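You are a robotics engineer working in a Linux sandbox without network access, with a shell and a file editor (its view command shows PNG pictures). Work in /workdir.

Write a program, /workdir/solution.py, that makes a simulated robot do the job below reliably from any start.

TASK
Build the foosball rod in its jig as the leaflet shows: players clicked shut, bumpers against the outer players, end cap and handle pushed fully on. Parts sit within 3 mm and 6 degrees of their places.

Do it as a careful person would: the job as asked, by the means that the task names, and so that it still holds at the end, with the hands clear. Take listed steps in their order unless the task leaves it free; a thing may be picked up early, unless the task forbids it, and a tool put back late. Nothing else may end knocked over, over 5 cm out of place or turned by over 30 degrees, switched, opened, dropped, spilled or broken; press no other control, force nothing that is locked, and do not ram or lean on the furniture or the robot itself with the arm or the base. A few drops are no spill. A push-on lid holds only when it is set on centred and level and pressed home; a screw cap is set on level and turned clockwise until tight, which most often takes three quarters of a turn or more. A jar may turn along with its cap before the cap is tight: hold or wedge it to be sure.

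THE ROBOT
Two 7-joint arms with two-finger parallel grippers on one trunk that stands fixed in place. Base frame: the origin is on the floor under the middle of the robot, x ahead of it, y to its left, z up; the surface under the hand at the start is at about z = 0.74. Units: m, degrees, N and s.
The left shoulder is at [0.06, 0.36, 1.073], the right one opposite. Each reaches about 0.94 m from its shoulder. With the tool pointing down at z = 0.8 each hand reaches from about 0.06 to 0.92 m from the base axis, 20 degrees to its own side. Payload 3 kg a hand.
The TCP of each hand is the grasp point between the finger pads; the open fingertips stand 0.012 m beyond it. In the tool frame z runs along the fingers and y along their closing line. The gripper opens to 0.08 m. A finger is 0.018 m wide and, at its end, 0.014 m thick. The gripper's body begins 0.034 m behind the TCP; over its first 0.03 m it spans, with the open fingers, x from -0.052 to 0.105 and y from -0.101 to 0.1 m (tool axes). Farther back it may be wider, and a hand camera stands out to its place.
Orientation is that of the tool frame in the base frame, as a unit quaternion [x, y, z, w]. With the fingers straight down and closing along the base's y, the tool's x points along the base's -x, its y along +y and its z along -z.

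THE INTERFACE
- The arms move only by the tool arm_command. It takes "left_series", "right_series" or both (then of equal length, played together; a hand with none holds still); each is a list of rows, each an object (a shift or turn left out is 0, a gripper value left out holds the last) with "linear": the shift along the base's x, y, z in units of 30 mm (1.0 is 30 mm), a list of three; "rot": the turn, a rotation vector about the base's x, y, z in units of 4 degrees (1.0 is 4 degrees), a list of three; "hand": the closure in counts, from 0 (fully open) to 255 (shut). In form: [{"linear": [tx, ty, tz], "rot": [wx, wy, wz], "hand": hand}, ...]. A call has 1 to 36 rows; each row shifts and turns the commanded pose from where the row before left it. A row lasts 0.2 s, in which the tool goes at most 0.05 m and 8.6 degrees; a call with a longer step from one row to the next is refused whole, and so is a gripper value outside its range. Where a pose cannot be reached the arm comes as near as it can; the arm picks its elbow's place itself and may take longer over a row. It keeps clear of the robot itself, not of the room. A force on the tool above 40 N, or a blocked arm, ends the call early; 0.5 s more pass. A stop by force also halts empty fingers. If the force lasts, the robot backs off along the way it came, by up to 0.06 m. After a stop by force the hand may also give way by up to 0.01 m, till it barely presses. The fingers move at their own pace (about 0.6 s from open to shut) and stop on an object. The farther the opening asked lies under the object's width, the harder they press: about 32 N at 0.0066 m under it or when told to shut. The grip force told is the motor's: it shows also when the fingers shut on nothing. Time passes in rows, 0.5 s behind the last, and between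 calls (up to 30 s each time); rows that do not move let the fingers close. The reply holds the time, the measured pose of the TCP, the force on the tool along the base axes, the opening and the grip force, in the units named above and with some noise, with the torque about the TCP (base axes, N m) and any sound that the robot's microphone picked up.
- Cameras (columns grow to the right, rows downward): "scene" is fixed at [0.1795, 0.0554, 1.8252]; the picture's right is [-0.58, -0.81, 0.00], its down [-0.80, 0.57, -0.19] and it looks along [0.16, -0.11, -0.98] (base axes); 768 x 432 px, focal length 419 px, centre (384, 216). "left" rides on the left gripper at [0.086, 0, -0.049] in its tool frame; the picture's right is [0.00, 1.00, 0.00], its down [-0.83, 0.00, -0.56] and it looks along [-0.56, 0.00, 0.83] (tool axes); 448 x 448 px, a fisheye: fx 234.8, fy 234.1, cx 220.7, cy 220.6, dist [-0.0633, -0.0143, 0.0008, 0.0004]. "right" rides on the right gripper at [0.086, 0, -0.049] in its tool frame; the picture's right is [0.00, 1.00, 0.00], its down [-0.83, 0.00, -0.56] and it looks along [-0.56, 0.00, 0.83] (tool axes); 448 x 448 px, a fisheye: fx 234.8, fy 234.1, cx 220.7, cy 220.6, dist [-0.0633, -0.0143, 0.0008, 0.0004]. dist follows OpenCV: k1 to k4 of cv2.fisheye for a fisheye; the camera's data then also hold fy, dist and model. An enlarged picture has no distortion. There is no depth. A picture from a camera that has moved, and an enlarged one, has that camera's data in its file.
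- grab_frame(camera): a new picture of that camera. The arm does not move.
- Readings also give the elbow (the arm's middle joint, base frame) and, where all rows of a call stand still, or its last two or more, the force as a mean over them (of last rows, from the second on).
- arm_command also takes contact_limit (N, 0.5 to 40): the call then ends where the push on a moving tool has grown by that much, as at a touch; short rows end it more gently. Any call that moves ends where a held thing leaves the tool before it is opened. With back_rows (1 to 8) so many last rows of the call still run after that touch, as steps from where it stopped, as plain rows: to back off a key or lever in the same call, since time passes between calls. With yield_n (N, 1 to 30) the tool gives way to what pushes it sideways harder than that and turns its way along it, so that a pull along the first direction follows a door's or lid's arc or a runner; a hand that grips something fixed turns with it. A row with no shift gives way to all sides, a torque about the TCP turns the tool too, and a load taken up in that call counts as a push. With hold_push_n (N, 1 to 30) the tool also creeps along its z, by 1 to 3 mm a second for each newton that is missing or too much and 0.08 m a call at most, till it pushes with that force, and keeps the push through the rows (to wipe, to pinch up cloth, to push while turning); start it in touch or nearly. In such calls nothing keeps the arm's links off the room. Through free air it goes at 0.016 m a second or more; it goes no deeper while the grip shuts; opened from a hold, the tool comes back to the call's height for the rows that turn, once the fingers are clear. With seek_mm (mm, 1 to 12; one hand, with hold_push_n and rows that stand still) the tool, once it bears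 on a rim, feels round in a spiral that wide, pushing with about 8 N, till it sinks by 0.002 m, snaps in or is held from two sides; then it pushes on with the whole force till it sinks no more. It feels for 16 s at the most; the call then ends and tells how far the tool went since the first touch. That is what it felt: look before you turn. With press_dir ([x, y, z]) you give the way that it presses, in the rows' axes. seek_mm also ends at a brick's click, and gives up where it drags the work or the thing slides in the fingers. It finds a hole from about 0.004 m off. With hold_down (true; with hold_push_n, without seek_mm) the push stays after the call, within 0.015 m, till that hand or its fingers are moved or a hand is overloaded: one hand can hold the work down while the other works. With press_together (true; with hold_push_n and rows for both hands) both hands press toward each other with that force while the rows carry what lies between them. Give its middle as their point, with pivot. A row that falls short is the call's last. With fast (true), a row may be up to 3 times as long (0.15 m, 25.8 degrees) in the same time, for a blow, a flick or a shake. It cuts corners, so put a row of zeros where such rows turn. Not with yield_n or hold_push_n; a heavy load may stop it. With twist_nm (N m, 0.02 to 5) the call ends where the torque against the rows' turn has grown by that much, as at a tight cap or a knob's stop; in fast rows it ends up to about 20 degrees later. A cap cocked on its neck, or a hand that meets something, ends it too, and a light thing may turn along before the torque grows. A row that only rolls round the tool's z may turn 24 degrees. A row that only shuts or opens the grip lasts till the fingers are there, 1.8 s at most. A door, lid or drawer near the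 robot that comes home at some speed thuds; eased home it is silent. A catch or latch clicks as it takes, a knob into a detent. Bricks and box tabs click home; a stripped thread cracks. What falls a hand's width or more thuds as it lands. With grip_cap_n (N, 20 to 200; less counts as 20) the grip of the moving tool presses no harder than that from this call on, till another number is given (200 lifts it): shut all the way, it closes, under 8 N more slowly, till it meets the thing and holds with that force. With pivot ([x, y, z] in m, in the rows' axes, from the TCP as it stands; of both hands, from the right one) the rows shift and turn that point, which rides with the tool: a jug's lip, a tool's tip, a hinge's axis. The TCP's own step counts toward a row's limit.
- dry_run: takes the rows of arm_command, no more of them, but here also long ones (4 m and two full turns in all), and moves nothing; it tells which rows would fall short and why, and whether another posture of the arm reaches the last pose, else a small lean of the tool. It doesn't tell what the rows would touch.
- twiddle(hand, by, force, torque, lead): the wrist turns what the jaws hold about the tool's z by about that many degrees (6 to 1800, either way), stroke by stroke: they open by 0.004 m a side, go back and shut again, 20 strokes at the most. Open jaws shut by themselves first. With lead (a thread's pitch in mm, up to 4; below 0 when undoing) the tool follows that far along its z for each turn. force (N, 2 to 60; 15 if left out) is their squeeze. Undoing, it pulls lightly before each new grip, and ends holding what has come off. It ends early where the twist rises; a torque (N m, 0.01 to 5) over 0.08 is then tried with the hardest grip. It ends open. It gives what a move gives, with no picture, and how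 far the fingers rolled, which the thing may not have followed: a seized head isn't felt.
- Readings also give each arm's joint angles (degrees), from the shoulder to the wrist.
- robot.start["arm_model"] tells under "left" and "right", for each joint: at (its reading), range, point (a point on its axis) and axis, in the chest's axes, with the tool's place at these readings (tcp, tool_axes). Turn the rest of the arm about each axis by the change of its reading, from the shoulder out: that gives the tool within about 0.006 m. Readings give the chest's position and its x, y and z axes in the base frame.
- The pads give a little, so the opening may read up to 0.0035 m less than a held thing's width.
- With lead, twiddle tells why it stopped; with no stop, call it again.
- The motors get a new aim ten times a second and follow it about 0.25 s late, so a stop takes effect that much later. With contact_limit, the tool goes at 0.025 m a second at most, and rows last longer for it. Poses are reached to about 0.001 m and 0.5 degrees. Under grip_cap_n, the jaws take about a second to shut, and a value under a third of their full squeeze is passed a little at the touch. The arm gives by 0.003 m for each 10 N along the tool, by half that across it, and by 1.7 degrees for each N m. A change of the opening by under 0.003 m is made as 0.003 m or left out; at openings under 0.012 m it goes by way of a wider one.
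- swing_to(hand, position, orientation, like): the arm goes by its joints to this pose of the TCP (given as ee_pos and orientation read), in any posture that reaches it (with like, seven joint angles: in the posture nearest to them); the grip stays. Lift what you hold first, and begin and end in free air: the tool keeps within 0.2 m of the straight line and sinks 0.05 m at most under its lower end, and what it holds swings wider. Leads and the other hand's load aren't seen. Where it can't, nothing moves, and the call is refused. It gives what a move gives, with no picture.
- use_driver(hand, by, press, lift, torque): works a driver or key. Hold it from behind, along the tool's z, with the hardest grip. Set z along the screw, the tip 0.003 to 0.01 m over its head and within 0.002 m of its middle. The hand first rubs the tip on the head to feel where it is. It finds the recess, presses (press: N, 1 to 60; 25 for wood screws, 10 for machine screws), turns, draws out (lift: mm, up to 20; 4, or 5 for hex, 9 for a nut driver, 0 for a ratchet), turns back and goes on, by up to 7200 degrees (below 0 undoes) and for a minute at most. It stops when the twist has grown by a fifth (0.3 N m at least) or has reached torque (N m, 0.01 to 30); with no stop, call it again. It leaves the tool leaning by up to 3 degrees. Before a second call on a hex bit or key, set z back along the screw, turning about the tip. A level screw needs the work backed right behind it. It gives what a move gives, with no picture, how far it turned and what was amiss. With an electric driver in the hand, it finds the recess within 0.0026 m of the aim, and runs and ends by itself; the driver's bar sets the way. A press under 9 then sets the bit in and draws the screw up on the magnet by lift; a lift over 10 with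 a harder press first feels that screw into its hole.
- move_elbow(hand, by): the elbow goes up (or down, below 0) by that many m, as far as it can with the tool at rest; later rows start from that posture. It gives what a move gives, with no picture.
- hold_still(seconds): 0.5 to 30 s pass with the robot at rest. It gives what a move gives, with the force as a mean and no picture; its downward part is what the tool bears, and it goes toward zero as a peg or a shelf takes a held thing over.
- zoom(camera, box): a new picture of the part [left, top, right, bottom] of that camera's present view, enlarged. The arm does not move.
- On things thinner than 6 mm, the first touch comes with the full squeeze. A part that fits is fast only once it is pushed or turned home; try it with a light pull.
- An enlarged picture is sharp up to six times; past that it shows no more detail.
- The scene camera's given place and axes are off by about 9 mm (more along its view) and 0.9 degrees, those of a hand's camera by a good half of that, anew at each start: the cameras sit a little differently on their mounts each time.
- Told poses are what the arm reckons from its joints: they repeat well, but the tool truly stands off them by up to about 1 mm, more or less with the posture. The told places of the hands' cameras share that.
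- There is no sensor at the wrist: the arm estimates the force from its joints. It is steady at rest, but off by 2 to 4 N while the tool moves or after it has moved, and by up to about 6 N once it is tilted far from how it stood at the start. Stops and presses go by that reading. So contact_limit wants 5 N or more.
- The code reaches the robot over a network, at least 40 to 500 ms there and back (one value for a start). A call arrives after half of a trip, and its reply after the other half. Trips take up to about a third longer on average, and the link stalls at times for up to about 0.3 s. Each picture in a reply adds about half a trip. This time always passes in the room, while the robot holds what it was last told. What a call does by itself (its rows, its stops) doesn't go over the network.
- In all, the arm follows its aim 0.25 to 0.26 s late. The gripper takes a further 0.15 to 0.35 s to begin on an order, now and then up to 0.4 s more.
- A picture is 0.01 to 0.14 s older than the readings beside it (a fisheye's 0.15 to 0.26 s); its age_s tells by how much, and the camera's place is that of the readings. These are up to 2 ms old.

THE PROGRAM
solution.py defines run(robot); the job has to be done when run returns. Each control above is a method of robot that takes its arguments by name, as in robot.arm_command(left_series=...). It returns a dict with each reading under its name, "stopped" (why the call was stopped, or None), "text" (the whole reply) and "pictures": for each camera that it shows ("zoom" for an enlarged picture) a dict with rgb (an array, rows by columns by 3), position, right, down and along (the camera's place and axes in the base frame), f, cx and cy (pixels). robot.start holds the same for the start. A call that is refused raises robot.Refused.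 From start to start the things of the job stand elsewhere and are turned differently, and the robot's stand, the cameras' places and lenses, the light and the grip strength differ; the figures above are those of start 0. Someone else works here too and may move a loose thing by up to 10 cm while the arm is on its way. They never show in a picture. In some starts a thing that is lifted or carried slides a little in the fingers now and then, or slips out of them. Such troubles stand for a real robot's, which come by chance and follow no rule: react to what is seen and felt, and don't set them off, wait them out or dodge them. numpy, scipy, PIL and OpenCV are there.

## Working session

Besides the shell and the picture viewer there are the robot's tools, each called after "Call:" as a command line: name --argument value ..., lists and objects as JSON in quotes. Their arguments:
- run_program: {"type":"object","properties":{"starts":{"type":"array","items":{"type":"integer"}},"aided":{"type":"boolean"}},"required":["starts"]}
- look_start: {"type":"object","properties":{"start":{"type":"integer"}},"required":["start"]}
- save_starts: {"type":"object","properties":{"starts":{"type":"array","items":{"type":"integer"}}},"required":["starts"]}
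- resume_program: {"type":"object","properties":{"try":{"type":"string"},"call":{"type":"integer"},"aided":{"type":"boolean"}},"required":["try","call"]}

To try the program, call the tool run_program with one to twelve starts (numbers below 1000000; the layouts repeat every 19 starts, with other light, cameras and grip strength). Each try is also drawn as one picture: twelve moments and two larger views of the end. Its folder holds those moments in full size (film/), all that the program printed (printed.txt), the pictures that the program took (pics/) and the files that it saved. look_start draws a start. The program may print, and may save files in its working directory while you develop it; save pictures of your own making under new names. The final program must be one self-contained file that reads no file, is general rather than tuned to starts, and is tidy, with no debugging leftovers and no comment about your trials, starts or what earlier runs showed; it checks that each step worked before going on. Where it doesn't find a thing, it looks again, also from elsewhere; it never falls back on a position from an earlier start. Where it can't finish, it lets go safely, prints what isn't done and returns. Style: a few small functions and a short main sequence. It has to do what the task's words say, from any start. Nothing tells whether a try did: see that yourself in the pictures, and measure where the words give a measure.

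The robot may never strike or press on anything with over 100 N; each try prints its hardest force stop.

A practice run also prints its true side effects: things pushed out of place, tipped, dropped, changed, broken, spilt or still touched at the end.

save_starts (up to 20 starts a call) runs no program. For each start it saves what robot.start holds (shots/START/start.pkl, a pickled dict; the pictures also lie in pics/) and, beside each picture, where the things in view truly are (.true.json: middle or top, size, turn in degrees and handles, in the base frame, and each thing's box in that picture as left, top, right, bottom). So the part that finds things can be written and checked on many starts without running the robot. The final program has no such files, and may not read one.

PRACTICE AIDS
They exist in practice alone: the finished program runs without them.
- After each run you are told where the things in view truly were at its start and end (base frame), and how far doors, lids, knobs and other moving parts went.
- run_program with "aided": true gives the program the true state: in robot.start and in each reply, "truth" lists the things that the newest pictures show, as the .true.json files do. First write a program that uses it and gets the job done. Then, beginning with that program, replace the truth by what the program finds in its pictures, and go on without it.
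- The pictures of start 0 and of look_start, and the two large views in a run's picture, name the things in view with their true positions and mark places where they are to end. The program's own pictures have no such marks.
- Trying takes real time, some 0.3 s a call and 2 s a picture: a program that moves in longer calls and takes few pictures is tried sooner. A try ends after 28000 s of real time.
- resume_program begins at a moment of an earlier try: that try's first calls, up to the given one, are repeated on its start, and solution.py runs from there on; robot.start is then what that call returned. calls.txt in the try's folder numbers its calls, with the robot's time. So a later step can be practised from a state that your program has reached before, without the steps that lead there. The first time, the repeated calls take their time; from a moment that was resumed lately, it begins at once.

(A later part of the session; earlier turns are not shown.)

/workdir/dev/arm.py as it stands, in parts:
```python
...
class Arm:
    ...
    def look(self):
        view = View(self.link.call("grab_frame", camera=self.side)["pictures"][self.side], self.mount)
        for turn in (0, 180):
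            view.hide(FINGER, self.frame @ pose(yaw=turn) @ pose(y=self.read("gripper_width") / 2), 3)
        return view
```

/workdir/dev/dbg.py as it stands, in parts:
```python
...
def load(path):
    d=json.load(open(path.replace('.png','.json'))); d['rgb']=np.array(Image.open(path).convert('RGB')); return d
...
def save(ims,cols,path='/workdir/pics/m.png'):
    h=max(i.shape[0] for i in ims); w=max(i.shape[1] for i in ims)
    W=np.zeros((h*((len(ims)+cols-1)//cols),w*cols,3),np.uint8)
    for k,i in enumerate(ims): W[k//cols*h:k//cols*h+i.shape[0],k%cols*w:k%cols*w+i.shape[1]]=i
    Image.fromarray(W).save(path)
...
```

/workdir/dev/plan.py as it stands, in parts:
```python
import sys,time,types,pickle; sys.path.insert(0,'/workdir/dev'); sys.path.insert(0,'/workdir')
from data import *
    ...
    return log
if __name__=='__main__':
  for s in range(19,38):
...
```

```bash
cd /workdir && head -85 runs/025_start0/log.txt | cut -c1-170
```

```text
[0 0s] STEP finding the jig
[3 6s]   fit find_jig jig d [4.4 0.5 0.  0.3 0.  0. ] share 0.89 
[16 26s]   fit calibrate jig d [-4.7 -0.8  0.  -0.2  0.   0. ] share 0.85 
[16 26s]   fit calibrate jig d [-0.1 -0.   0.   0.   0.   0. ] share 0.87 
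[16 26s] STEP finding the jig
[29 48s]   fit calibrate jig d [ 0.1  0.2  0.  -0.1  0.   0. ] share 0.82 
[29 48s]   fit calibrate jig d [-0. -0.  0. -0.  0.  0.] share 0.84 
[29 48s] STEP finding the parts
[44 68s]   fit find_fixtures rod rest d [4.3 2.  0.  0.6 0.  0. ] share 0.72 
[44 68s]   fit find_fixtures short rest d [ 4.  -0.   0.  -0.4  0.   0. ] share 0.57 
[44 68s]   fit find_fixtures long rest d [-0.7 -1.2  0.  -0.4  0.   0. ] share 0.80 
[44 68s]   fit find_fixtures short rest d [11.2  0.1  0.   0.1  0.   0. ] share 0.90 
[44 68s]   fit find_fixtures long rest d [-3.7 -1.1  0.   0.2  0.   0. ] share 0.59 
[44 68s]   new player back [ 31.1 432.7   0.  179.5   0.    0. ] err [-1.  -0.5  0. ] yaw 0.5 tilt 0
[44 68s]   new player back [-119.8  264.4    0.  -171.7    0.     0. ] err [-0. -1.  0.] yaw 0.3 tilt 0
[44 68s]   new player back [-126.8  379.1    0.    14.     0.     0. ] err [-0.5 -0.8  0. ] yaw -0.1 tilt 0
[44 68s]   new player front [ -58.4 -420.9    0.   -71.4    0.     0. ] err [0.3 0.4 0.5] yaw -0.4 tilt 0
[44 68s]   new player front [-113.9 -201.8    0.    10.4    0.     0. ] err [-0.  -0.   0.5] yaw -0.6 tilt 0
[44 68s]   new player front [ -60.2 -277.1    0.    24.2    0.     0. ] err [ 0.4 -0.1  0.5] yaw 0.1 tilt 0
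[44 68s]   new handle [  33.1 -330.1   20.    98.9    0.     0. ] err [-0.3 -0.2 -0. ] yaw -1.1 tilt 90
[44 68s]   new end cap [   5.   354.    15.5 -179.8    0.     0. ] err [-1.1  0.9 -0.5] yaw -4.9 tilt 89
[44 68s]   new bumper [  16.6 -228.8   17.    97.8    0.     0. ] err [ 0.2  0.1 -0. ] yaw -1.2 tilt 90
[44 68s]   new bumper [ 13.1 266.3  17.  -85.    0.    0. ] err [ 0.  -0.8 -0. ] yaw 0.0 tilt 90
[44 68s] STEP player back
[44 68s] take player back [-119.8  264.4    0.  -171.7    0.     0. ] left grip [2.5 0. ] open 46 slide [0. 0. 0.]
[49 80s]   fit take player back d [ 0.  -0.1  0.  -0.3  0.   0. ] share 0.68 err [-0.7 -0.1  0. ] yaw 0.2 tilt 0
[53 84s]   feel 8 False l left [-0.1  0.4 -0.4] F [-0.1 -0.4  1.6]
[56 88s] lay_down player back [-120.  -80.    0.  -90.    0.    0.]
[59 94s]   feel 6 False l left [0.2 0.3 0.8] F [-0.6 -2.6  2.9]
[63 98s] take player back [-119.6  -79.6    0.   -89.8    0.     0. ] right grip [2.5 0. ] open 46 slide [0. 0. 0.]
[69 110s]   fit take player back d [-0.3 -0.3  0.  -0.1  0.   0. ] share 0.68 err [-0.8  0.8  0. ] yaw 0.0 tilt 0
[71 112s]   feel 8 False r left [-0.2  0.7  0. ] F [ 1.8 -0.2 -1.7]
[77 121s]   fit look_at_load player back d [ 1.8 -0.2 -0.2  0.4 -0.9  0.2] share 0.61 err [ 1.3 -0.5 -0.2] yaw 0.2 tilt 0
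[77 121s]   fit jig_in jig d [ 0.3  0.3  1.6 -0.   0.   0. ] share 0.84 
[79 124s]   feel 7 True r left [ 0.5 -0.2  1.2] F [ 0.4 -0.2  0.1]
[84 128s]   fit sits player back d [ 1.1  0.4 -0.5 -0.1 -1.1 -0.5] share 0.78 err [ 0.6  0.4 -0.7] yaw -0.1 tilt 0
[84 128s]   fit jig_in jig d [ 0.4 -0.1  0.4  0.1  0.   0. ] share 0.83 
[84 128s] STEP player back
[84 128s] take player back [-127.5  380.9    0.    13.8    0.     0. ] left grip [2.5 0. ] open 46 slide [0. 0. 0.]
[90 137s]   fit take player back d [-0.1 -0.1  0.  -0.2  0.   0. ] share 0.77 err [-0.2 -0.2  0. ] yaw -0.4 tilt 0
[92 140s]   feel 8 False l left [ 0.4 -0.3 -0.1] F [ 0.9 -0.6  2.4]
[98 148s]   fit look_at_load player back d [ 0.2  0.5 -1.8 -0.5 -0.9  0. ] share 0.67 err [ 0.4 -0.4 -0.3] yaw 0.5 tilt 0
[98 148s]   fit jig_in jig d [-0.1  0.6 -0.4 -0.4  0.   0. ] share 0.80 
[101 151s]   feel 7 False l left [ 0.8 -0.4  2.1] F [ 0.3 -3.6  4.2]
[106 155s]   fit sits player back d [ 0.8  0.5 -0.6  0.4 -0.9  0.3] share 0.77 err [ 0.4  0.1 -0.8] yaw 0.4 tilt 0
[106 155s]   fit jig_in jig d [0.1 0.7 0.3 0.  0.  0. ] share 0.87 
[106 155s] STEP player back
[106 155s] take player back [ 33.3 434.1   0.  179.3   0.    0. ] left grip [2.5 0. ] open 46 slide [0. 0. 0.]
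[111 164s]   fit take player back d [-0.6  0.4  0.  -0.2  0.   0. ] share 0.68 err [-0.3 -0.5  0. ] yaw 0.1 tilt 0
[113 167s]   feel 8 False l left [ 0.4 -0.5  0. ] F [ 0.4 -1.8  0.9]
[119 177s]   fit look_at_load player back d [-0.2  0.5 -0.6  0.1 -0.8 -0.1] share 0.73 err [ 0.9  0.7 -0.5] yaw 0.4 tilt 0
[119 177s]   fit jig_in jig d [ 1.3  0.1 -0.4  0.1  0.   0. ] share 0.84 
[124 182s]   feel 7 True l left [0.1 0.4 3.1] F [0.3 0.6 0.1]
[129 186s]   fit sits player back d [ 0.7  0.4  0.1  0.  -0.4 -0.7] share 0.75 err [0.1 0.2 0. ] yaw 0.1 tilt 0
[129 186s]   fit jig_in jig d [0.2 0.5 0.2 0.1 0.  0. ] share 0.91 
[129 186s] STEP making room for the rod
[129 186s] take handle [  33.1 -330.1   20.    98.9    0.     0. ] right grip [0. 0.] open 46 slide [0. 0. 0.]
[135 197s]   fit take handle d [-1.9  0.3  0.  -0.2  0.   0. ] share 0.50 err [-0.1 -1.3 -0. ] yaw -1.4 tilt 90
[137 200s]   feel 8 False r left [-0.2 -0.6  0.7] F [-1.   2.  -1.6]
[140 203s] lay_down handle [ 120. -400.   15.   90.    0.    0.]
[143 208s]   feel 6 False r left [-0.6 -0.2  1.6] F [ 1.8 -0.4  2. ]
[147 211s] take end cap [   5.   354.    15.5 -179.8    0.     0. ] left grip [0. 0.] open 37 slide [0. 0. 0.]
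[153 225s]   fit take end cap d [-5.2 -0.3  0.  -1.7  0.   0. ] share 0.22 err [ 4.1  1.2 -0.5] yaw -6.5 tilt 89
[153 225s] PRINT making room for the rod: the end cap is no longer under the hand
[153 225s] recover 
[159 231s] take end cap [   5.   354.    15.5 -179.8    0.     0. ] left grip [0. 0.] open 37 slide [0. 0. 0.]
[164 236s]   fit take end cap d [-5.6 -0.7  0.   0.4  0.   0. ] share 0.27 err [ 4.5  1.6 -0.5] yaw -4.5 tilt 89
[164 236s] PRINT making room for the rod: the end cap is no longer under the hand
[164 236s] recover 
[170 243s] take end cap [   5.   354.    15.5 -179.8    0.     0. ] left grip [0. 0.] open 37 slide [0. 0. 0.]
[175 248s]   fit take end cap d [-5.7 -0.5  0.   0.1  0.   0. ] share 0.23 err [ 4.6  1.4 -0.5] yaw -4.7 tilt 89
[175 248s] PRINT making room for the rod: the end cap is no longer under the hand
[175 248s] recover 
[181 254s] take end cap [   5.   354.    15.5 -179.8    0.     0. ] left grip [0. 0.] open 37 slide [0. 0. 0.]
[186 258s]   fit take end cap d [-4.6 -0.5  0.  -4.6  0.   0. ] share 0.23 err [ 3.5  1.4 -0.5] yaw -9.5 tilt 89
[186 258s] PRINT making room for the rod: the end cap is no longer under the hand
[186 258s] recover 
[192 264s] take end cap [   5.   354.    15.5 -179.8    0.     0. ] left grip [0. 0.] open 37 slide [0. 0. 0.]
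[197 269s]   fit take end cap d [-5.3 -0.7  0.  -0.7  0.   0. ] share 0.23 err [ 4.2  1.6 -0.5] yaw -5.6 tilt 89
[197 269s] PRINT making room for the rod: the end cap is no longer under the hand
[197 269s] recover 
[203 275s] take end cap [   5.   354.    15.5 -179.8    0.     0. ] left grip [0. 0.] open 37 slide [0. 0. 0.]
[208 279s]   fit take end cap d [-6.  -1.   0.  -0.5  0.   0. ] share 0.23 err [ 4.9  1.9 -0.5] yaw -5.3 tilt 89
[208 279s] PRINT making room for the rod: the end cap is no longer under the hand
[208 279s] recover 
```

```bash
cd /workdir && sed -n '22,150p' runs/025_start11/log.txt | cut -c1-200 | sed 's/  */ /g'
```

```text
[44 71s] new bumper [ 42.4 -234.7 17. 82.8 0. 0. ] err [ 0.7 0.4 -0. ] yaw -0.9 tilt 90
[44 71s] new bumper [ -4.4 318.8 17. 13. 0. 0. ] err [ 0. 0.6 -0. ] yaw -5.7 tilt 90
[44 71s] STEP player back
[44 71s] take player back [-131.7 -36.7 0. 130.6 0. 0. ] right grip [2.5 0. ] open 46 slide [0. 0. 0.]
[50 84s] fit take player back d [-0.1 0.3 0. -0. 0. 0. ] share 0.59 err [-0.4 0.9 0. ] yaw 0.6 tilt 0
[54 89s] feel 8 False r left [-0.2 0.1 0.1] F [0.7 0.2 1.7]
[60 98s] fit look_at_load player back d [ 0.3 -0.2 -0.6 0.6 -1. 0. ] share 0.63 err [ 1.3 0.4 -0.7] yaw 0.2 tilt 0
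[60 98s] fit jig_in jig d [-0.2 -0.2 0.6 -0.1 0. 0. ] share 0.76 
[65 104s] feel 7 False r left [0.3 0. 2.2] F [ 1.8 -0.9 5. ]
[70 109s] fit sits player back d [-1.1 -0.2 0.9 -0.5 0.5 -0.5] share 0.71 err [-0.3 0.8 1. ] yaw -0.2 tilt 0
[70 109s] fit jig_in jig d [-0.2 0.1 0.5 -0. 0. 0. ] share 0.75 
[70 109s] STEP player back
[70 109s] take player back [-130.2 139.6 0. 93.1 0. 0. ] right grip [2.5 0. ] open 46 slide [0. 0. 0.]
[75 117s] fit take player back d [ 0.6 0. 0. -0.1 0. 0. ] share 0.63 err [-0.1 1.9 0. ] yaw -0.1 tilt 0
[78 121s] feel 8 False r left [ 0.5 -0.5 0. ] F [ 0.6 -0.7 0.9]
[84 129s] fit look_at_load player back d [ 0.9 -0. -1.1 -0.3 -1.6 0.2] share 0.55 err [ 2.1 0.6 -0.7] yaw -0.1 tilt 1
[84 129s] fit jig_in jig d [ 0.6 0.2 -0.6 -0.3 0. 0. ] share 0.75 
[87 134s] feel 7 True r left [ 0.5 -0.1 3.5] F [ 0.5 -0.6 2.6]
[92 138s] fit sits player back d [ 0.2 0.1 0.1 -0.2 -0.4 -0.4] share 0.66 err [0.2 1. 0. ] yaw 0.1 tilt 0
[92 138s] fit jig_in jig d [ 0.2 0.1 0.2 -0. 0. 0. ] share 0.77 
[92 138s] STEP player back
[92 138s] take player back [ 132.4 309.7 0. -135.9 0. 0. ] left grip [-57. 0.] open 38 slide [39. 22. 0.]
[98 151s] fit take player back d [-0.7 0.1 0. -0.2 0. 0. ] share 0.59 err [0.9 1.2 0. ] yaw -0.1 tilt 0
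[102 156s] feel 8 False l left [-0.2 -0.1 0.6] F [-0.4 -0.3 0.5]
[105 161s] lay_down player back [ 80. 300. 0. -90.3 0. 0. ]
[106 165s] note stopped in row 13 (left hand): the held thing left the tool; the commanded pose is now the measured one []
[106 165s] PRINT player back: the part has left the fingers
[106 165s] recover 
[115 175s] new player back [ 80.8 295.4 0. -90.5 0. 0. ] err [0.3 1.7 0. ] yaw -0.2 tilt 0
[115 175s] new handle [-200.9 162.3 15. -90.9 0. 0. ] err [-233.7 498.1 -5. ] yaw 4.4 tilt 90
[115 175s] take player back [ 80.8 295.4 0. -90.5 0. 0. ] left grip [2.5 0. ] open 46 slide [0. 0. 0.]
[120 182s] fit take player back d [-0.5 0. 0. 0. 0. 0. ] share 0.72 err [0.4 1.7 0. ] yaw -0.1 tilt 0
[124 187s] feel 8 False l left [-0.1 0. -0.1] F [ 0.1 -0.1 0.1]
[130 196s] fit look_at_load player back d [ 1.4 1.2 -1.1 -0. -1.6 -0.1] share 0.66 err [ 0.6 1.4 -0.8] yaw 0.2 tilt 0
[130 196s] fit jig_in jig d [-0.3 0.6 -0.1 0. 0. 0. ] share 0.79 
[133 200s] feel 7 False l left [ 0.4 -0.1 2.4] F [0.7 1.2 4.7]
[138 205s] fit sits player back d [ 0.1 -0. -0.3 -0.1 -0.7 -0.3] share 0.73 err [-0.2 0.9 -0.5] yaw -0.0 tilt 0
[138 205s] fit jig_in jig d [ 1. 0.5 -0.7 -0.3 0. 0. ] share 0.81 
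[138 205s] STEP making room for the rod
[138 205s] take handle [ 30.1 -336.9 20. 83.7 0. 0. ] right grip [0. 0.] open 46 slide [0. 0. 0.]
[144 216s] fit take handle d [ 0.6 -0.4 0. -0.4 0. 0. ] share 0.48 err [ 0.3 0.6 -0. ] yaw -1.4 tilt 90
[147 220s] feel 8 False r left [-0.5 -0.2 0. ] F [ 1.3 -1.1 0.9]
[150 224s] lay_down handle [ 100. -340. 15. 89.7 0. 0. ]
[153 228s] feel 6 False r left [-0.6 0.1 0.6] F [ 1.6 -0.9 3.8]
[157 232s] take bumper [ -4.4 318.7 17. -70.4 0. 0. ] left grip [-2. 0.] open 40 slide [0. 0. 0.]
[161 241s] new bumper [-197.9 314.9 12. -59.9 0. 0. ] err [-193.5 -4.2 -5. ] yaw 11.4 tilt 90
[163 243s] fit take bumper d [ 0. -0.5 0. 0.5 0. 0. ] share 0.88 err [-0.5 0.9 -0. ] yaw 0.9 tilt 90
[167 248s] feel 8 False l left [ 0.6 -0.1 -0.1] F [-0.2 -0.2 0.8]
[170 252s] lay_down bumper [-60. 300. 12. -90.3 0. 0. ]
[173 258s] feel 6 True l left [ 0.3 -0.1 0.3] F [ 0.1 -0.9 1.8]
[177 262s] gone handle [-200.9 162.3 15. -90.9 0. 0. ]
[177 262s] STEP rod
[185 273s] fit grip_rod rod d [-1.6 1.2 0. -0.1 0. 0. ] share 0.62 err [0.9 2.1 0. ] yaw -0.2 tilt 90
[187 277s] feel 8 False l left [0.1 0.6 0.5] F [-0.6 -0.2 0.6]
[190 281s] feel 8 False r left [-0.2 0.1 -0.3] F [ 0.7 -1.8 2.1]
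[194 288s] fit lay_rod rod d [ 0.3 0.2 0. -0.1 0. 0. ] share 0.64 err [1.3 1.6 1. ] yaw 0.3 tilt 90
[194 288s] fit jig_in jig d [ 0.2 -0.9 0.4 0. 0. 0. ] share 0.62 
[195 288s] fit lay_rod rod d [-0.9 0.1 0. 0.2 0. 0. ] share 0.83 err [0.2 1.5 0.1] yaw 0.3 tilt 90
[195 288s] fit jig_in jig d [-1.3 1.3 0. 0.1 0. 0. ] share 0.65 
[197 291s] feel 8 False l left [-0.2 0.1 1.4] F [-1.4 0.3 2.6] r left [-0.1 -0.2 0.9] F [ 1. -1.9 0.9]
[199 294s] STEP player front
[199 294s] take player front [ -62.5 -278.7 0. -41.1 0. 0. ] right grip [18. 0.] open 46 slide [0. 0. 0.]
[205 306s] fit take player front d [-0.3 -0.3 0. -0.1 0. 0. ] share 0.66 err [-0.1 -0. 0.5] yaw -0.2 tilt 0
[208 310s] feel 8 False r left [-0. 0.4 0.1] F [ 2.2 -1.1 0.8]
[214 319s] fit look_at_load player front d [ 0.8 -0.5 -0.3 -0.1 -0.9 0. ] share 0.81 err [ 0.9 1.1 -1.2] yaw 0.5 tilt 0
[214 319s] fit jig_in jig d [ 0.3 -0.4 -0.3 -0. 0. 0. ] share 0.82 
[216 322s] feel 7 True r left [0.3 0.3 4.1] F [ 1.6 -1.2 2.5]
[222 331s] note stopped in row 12 (right hand): the force on the tool changed by as much as was asked; the commanded pose now lies on the row's line, as far along as the tool got ['heard: snap']
[222 331s] feel 30 True r left [ 0.7 -0.7 12.5] F [ 1.4 -1.7 2.4]
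[226 334s] fit sits player front d [ 0.5 0.3 0.1 -0.8 0.2 -0.2] share 0.84 err [-0.1 0.3 -0.4] yaw 0.5 tilt 0
[226 334s] fit jig_in jig d [ 0.4 -0.2 -0.1 -0.1 0. 0. ] share 0.83 
[226 334s] STEP player front
[226 334s] take player front [ 271.4 -248.4 0. -2.4 0. 0. ] right grip [18. 0.] open 46 slide [0. 0. 0.]
[231 342s] fit take player front d [-0.3 0.4 0. -0. 0. 0. ] share 0.66 err [0.9 1.3 0.5] yaw 0.4 tilt 0
[233 346s] feel 8 False r left [ 0.7 -0. 0.3] F [0.9 0.5 0.4]
[239 354s] fit look_at_load player front d [ 0.2 0.2 -1.5 0.1 -3.8 -0. ] share 0.76 err [ 0.6 0.5 -0.1] yaw 0.5 tilt 4
[239 354s] fit jig_in jig d [-0.5 0.3 0.1 0. 0. 0. ] share 0.78 
[241 358s] feel 7 True r left [-0.1 0.8 4.1] F [ 1.1 -0.3 1.9]
[247 366s] note stopped in row 11 (right hand): the force on the tool changed by as much as was asked; the commanded pose now lies on the row's line, as far along as the tool got ['heard: snap']
[247 366s] feel 30 True r left [ 0.9 0.5 12.5] F [ 1.7 -1.3 2.5]
[251 369s] fit sits player front d [-0.7 0.3 0.3 -0.7 0.4 -0.2] share 0.81 err [-0.7 0.3 -0.1] yaw 0.6 tilt 0
[251 369s] fit jig_in jig d [-0.3 -0.2 -0. -0.1 0. 0. ] share 0.80 
[251 369s] STEP player front
[251 369s] take player front [-100.6 -456.5 0. -17.6 0. 0. ] right grip [18. 0.] open 46 slide [0. 0. 0.]
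[256 377s] fit take player front d [-0.1 0.1 0. 0.1 0. 0. ] share 0.73 err [ 1.2 -0.4 0.5] yaw -0.1 tilt 0
[261 382s] feel 8 False r left [-0.1 -0.1 0.1] F [ 2. -1.9 1.6]
[267 390s] fit look_at_load player front d [ 1.1 -0. -1.1 -0.1 -1.1 -0.1] share 0.80 err [ 2. 0.3 -1.5] yaw 0.1 tilt 0
[267 390s] fit jig_in jig d [-0.5 0. 0.2 -0.1 0. 0. ] share 0.79 
[272 397s] feel 7 True r left [ 0.2 -0.1 3. ] F [ 0.7 -0.8 3. ]
[278 406s] note stopped in row 12 (right hand): the force on the tool changed by as much as was asked; the commanded pose now lies on the row's line, as far along as the tool got ['heard: snap']
[278 406s] feel 30 True r left [ 0.9 0.3 12.7] F [0.9 0.1 4.5]
[282 409s] fit sits player front d [-0.1 -0.5 0.8 0.6 0.1 -0. ] share 0.79 err [0.7 0.2 0.3] yaw -0.1 tilt 0
[282 409s] fit jig_in jig d [-0.2 -0.2 0.7 0. 0. 0. ] share 0.71 
[282 409s] STEP left bumper
[282 409s] take bumper [-61.3 300.6 12. 0.5 0. 0. ] left grip [-2. 0.] open 40 slide [0. 0. 0.]
[286 417s] PRINT left bumper: the bumper does not lie as expected
[286 417s] recover 
[292 426s] take bumper [-197.9 314.9 12. -59.9 0. 0. ] left grip [-2. 0.] open 40 slide [0. 0. 0.]
[295 430s] gone bumper [-197.9 314.9 12. -59.9 0. 0. ]
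[295 430s] PRINT left bumper: the bumper does not lie as expected
[295 430s] recover 
[301 438s] take bumper [-65.5 300.6 12. 146.9 0. 0. ] left grip [-2. 0.] open 40 slide [0. 0. 0.]
[304 444s] PRINT left bumper: the bumper does not lie as expected
[304 444s] recover 
[310 452s] take bumper [-61.7 299.7 12. 91.7 0. 0. ] left grip [ -2. 180.] open 40 slide [0. 0. 0.]
[315 460s] fit take bumper d [ 0.2 -0.1 0. 0. 0. 0. ] share 0.69 err [0.1 1.1 0. ] yaw -0.2 tilt 90
[317 463s] feel 8 False l left [0.8 0. 0. ] F [-0.8 -1.3 -1.2]
[320 466s] lay_down bumper [-100. 420. 12. -90.3 0. 0. ]
[323 476s] feel 6 True l left [ 0.2 -0.7 0.9] F [ 0. -0.6 2.1]
[327 479s] take bumper [-98.5 420.7 12. 178.3 0. 0. ] left grip [-2. 0.] open 40 slide [0. 0. 0.]
[333 500s] fit take bumper d [ 0.4 1.3 0. -0.3 0. 0. ] share 0.77 err [-1.5 0.5 0. ] yaw 0.0 tilt 90
[337 504s] feel 8 False l left [-0.6 -0. 0.2] F [-0.8 -0.5 1.2]
[344 514s] fit hold_rod rod d [-0.8 -1.3 0. -0. 0. 0. ] share 0.61 err [-0.8 -0.4 0. ] yaw 0.3 tilt 90
[347 518s] feel 8 False r left [ 0.1 -0.3 0.2] F [ 1.5 -1.3 1.7]
[352 528s] fit look_at_load bumper d [-2.4 0.3 0.4 -0. -0.4 0. ] share 0.93 err [-0.1 1.9 0.4] yaw -0.9 tilt 90
[352 528s] fit thread rod d [-0.2 0.1 0. 0.1 0. 0. ] share 0.56 err [-0.2 1. 0. ] yaw 0.1 tilt 90
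[355 533s] feel 10 False l left [ 0.3 -0.4 0.6] F [ 0. 0.3 -0.6]
[357 544s] feel 8 False l left [-1.5 -0. 0.5] F [-1.5 6.1 2.5]
[363 551s] STEP right bumper
[363 551s] take bumper [ 41.4 -234.9 17. -5.3 0. 0. ] right grip [-2. 0.] open 40 slide [0. 0. 0.]
[367 560s] PRINT right bumper: the bumper does not lie as expected
[367 560s] recover 
[373 567s] PRINT right bumper: there is no way to take the bumper
[373 567s] recover 
[382 578s] new bumper [ 41.7 -234.4 17. 83.9 0. 0. ] err [ 1. 0.7 -0. ] yaw 1.2 tilt 90
[382 578s] PRINT right bumper: there is no way to take the bumper
[382 578s] recover 
[391 587s] new bumper [ 41.5 -234.4 17. 83.6 0. 0. ] err [ 0.8 0.7 -0. ] yaw 0.9 tilt 90
[391 587s] PRINT right bumper: there is no way to take the bumper
```

```bash
cd /workdir && sed -n '52,75p' runs/025_start18/log.txt | cut -c1-200 | sed 's/  */ /g'; ls runs/025_start11/pics | tail -30 | tr '\n' ' '; grep -n grab runs/025_start11/calls.txt | awk '{print NR":"$1}' | tr '\n' ' ' | cut -c1-1200
```

```text
[116 177s] recover 
[125 190s] gone bumper [-120.5 -97. 12. 23.3 0. 0. ]
[144 230s] new bumper [-123.2 -59.6 12. -0.5 0. 0. ] err [-102.8 184.6 -5. ] yaw -12.4 tilt 90
[144 230s] take player back [-103.7 -185. 0. -86.3 0. 0. ] right grip [2.5 0. ] open 39 slide [0. 0. 0.]
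[147 236s] PRINT player back: the player back does not lie as expected
[147 236s] recover 
[153 242s] take player back [-134.4 -7.8 0. 98.6 0. 0. ] right grip [2.5 0. ] open 46 slide [0. 0. 0.]
[156 249s] PRINT player back: the player back does not lie as expected
[156 249s] recover 
[162 256s] take player back [-115.7 -184.9 0. -97.4 0. 0. ] right grip [2.5 0. ] open 46 slide [0. 0. 0.]
[165 264s] PRINT player back: the player back does not lie as expected
[165 264s] recover 
[171 270s] take player back [-132. -7.6 0. 95.9 0. 0. ] right grip [2.5 0. ] open 46 slide [0. 0. 0.]
[174 277s] PRINT player back: the player back does not lie as expected
[174 277s] recover 
[180 284s] take player back [-115.1 -184.8 0. -96.9 0. 0. ] right grip [2.5 0. ] open 46 slide [0. 0. 0.]
[183 291s] PRINT player back: the player back does not lie as expected
[183 291s] recover 
[189 298s] take player back [-132.1 -7. 0. 95.1 0. 0. ] right grip [2.5 0. ] open 46 slide [0. 0. 0.]
[192 305s] PRINT player back: the player back does not lie as expected
[192 305s] recover 
[198 311s] take player back [-115.7 -184.9 0. -97.3 0. 0. ] right grip [2.5 0. ] open 46 slide [0. 0. 0.]
[201 318s] PRINT player back: the player back does not lie as expected
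[201 318s] recover 
358_left.json 358_left.png 371_left.json 371_left.png 375_left.json 375_left.png 378_left.json 378_left.png 389_right.json 389_right.png 398_left.json 398_left.png 414_right.json 414_right.png 429_right.json 429_right.png 439_right.json 439_right.png 448_right.json 448_right.png 457_right.json 457_right.png 466_right.json 466_right.png 476_right.json 476_right.png 485_right.json 485_right.png 494_right.json 494_right.png 1:3:3 2:6:6 3:8:8 4:10:10 5:12:12 6:14:14 7:16:16 8:19:19 9:21:21 10:23:23 11:25:25 12:27:27 13:29:29 14:33:33 15:35:35 16:37:37 17:40:40 18:42:42 19:44:44 20:48:48 21:50:50 22:60:60 23:70:70 24:73:73 25:75:75 26:84:84 27:92:92 28:96:96 29:98:98 30:115:115 31:118:118 32:120:120 33:130:130 34:138:138 35:142:142 36:144:144 37:157:157 38:161:161 39:163:163 40:177:177 41:184:184 42:185:185 43:194:194 44:195:195 45:203:203 46:205:205 47:214:214 48:226:226 49:229:229 50:231:231 51:239:239 52:251:251 53:254:254 54:256:256 55:267:267 56:282:282 57:286:286 58:295:295 59:304:304 60:313:313 61:315:315 62:327:327 63:331:331 64:333:333 65:344:344 66:352:352 67:367:367 68:382:382 69:391:391 70:400:400 71:409:409 72:418:418 73:427:427 74:436:436 75:445:445 
```

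```bash
cd /workdir && sed -n '12,52p' runs/025_start18/log.txt | grep -v "fit " | cut -c1-200 | sed 's/  */ /g'; cat > dev/shot.py <<'E'
"""pictures by call number: shot.py RUN call call ... (crop=N for centre crop)"""
import sys,glob; sys.path.insert(0,'/workdir/dev')
from dbg import *
def pics(run):
    calls=[int(l.split()[0]) for l in open(f'/workdir/runs/{run}/calls.txt') if 'grab_frame' in l]
    files=[f for f in sorted(glob.glob(f'/workdir/runs/{run}/pics/*.png'),key=lambda f:int(f.split('/')[-1].split('_')[0])) if not f.split('/')[-1].startswith('000')]
    return dict(zip(calls,files))
if __name__=='__main__':
    P=pics(sys.argv[1]); ims=[]
    for c in sys.argv[2:]:
        k=max(x for x in P if x<=int(c)); im=load(P[k])['rgb'][::-1,::-1].copy(); cv2.putText(im,str(k),(5,20),0,0.7,(255,255,0),2); ims.append(im)
    save(ims,4)
E
python dev/shot.py 025_start11 163 177 286 304 313 315 331 333
```

```text
[44 69s] new player back [-10.4 470. 0. 43.1 0. 0. ] err [-0.6 -0.8 0. ] yaw 0.2 tilt 0
[44 69s] new player back [-176.7 245.6 0. 142. 0. 0. ] err [-0.3 -0.6 0. ] yaw 0.1 tilt 0
[44 69s] new player front [-123.6 -398.4 0. -130.8 0. 0. ] err [0.2 0.9 0.5] yaw 0.3 tilt 0
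[44 69s] new player front [-121.3 -8.5 0. 79. 0. 0. ] err [-0.3 -1. 0.5] yaw 0.1 tilt 0
[44 69s] new player front [-114.8 -184.2 0. -96.6 0. 0. ] err [0.2 1. 0.5] yaw -0.5 tilt 0
[44 69s] new handle [ 0.4 -344.6 20. 101.4 0. 0. ] err [-0.7 -0.2 -0. ] yaw -1.5 tilt 90
[44 69s] new end cap [ -8.5 317.3 15.5 -117.1 0. 0. ] err [-0.7 -0.3 -0.5] yaw -2.0 tilt 89
[44 69s] new bumper [ -20.9 -244.1 17. 101.7 0. 0. ] err [-0.1 0.3 -0. ] yaw -0.2 tilt 90
[44 69s] new bumper [ -45.5 239. 17. -115.5 0. 0. ] err [-0.5 -0.6 -0. ] yaw -0.4 tilt 90
[44 69s] STEP player back
[44 69s] take player back [-176.7 245.6 0. 142. 0. 0. ] left grip [ 2.5 180. ] open 46 slide [0. 0. 0.]
[47 76s] new bumper [-120.5 -97. 12. 23.3 0. 0. ] err [-100. 147.3 -5. ] yaw 11.3 tilt 90
[51 82s] feel 8 False l left [0.1 0.3 0.3] F [-2.1 0.5 0.5]
[54 85s] lay_down player back [-140. 200. 0. 89.9 0. 0. ]
[57 91s] feel 6 False l left [-0.2 0.3 1.6] F [-1.1 -0.9 4.5]
[61 94s] take player back [-138.9 202.2 0. 89.1 0. 0. ] right grip [2.5 0. ] open 46 slide [0. 0. 0.]
[70 111s] feel 8 False r left [ 0. -0.6 0.7] F [-0.7 -1.2 0.4]
[79 123s] feel 7 True r left [ 0.8 -0. 2.3] F [-1.6 -0.2 0.8]
[84 127s] STEP player back
[84 127s] take player back [-10.4 470. 0. 43.1 0. 0. ] left grip [2.5 0. ] open 46 slide [0. 0. 0.]
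[93 141s] feel 8 False l left [-0.3 -0.1 -0.2] F [-0.3 -0.6 0.6]
[104 155s] feel 7 False l left [ 0.6 -0.3 2.2] F [-0.5 -0.7 4.1]
[109 159s] STEP player back
[113 169s] new player back [-159.7 -20.3 0. 138.1 0. 0. ] err [-139.4 -28.1 -30. ] yaw -41.8 tilt 0
[113 169s] take player back [-159.7 -20.3 0. 138.1 0. 0. ] right grip [32. 0.] open 34 slide [0. 0. 0.]
[116 177s] gone player back [-159.7 -20.3 0. 138.1 0. 0. ]
[116 177s] PRINT player back: the player back does not lie as expected
[116 177s] recover 
```

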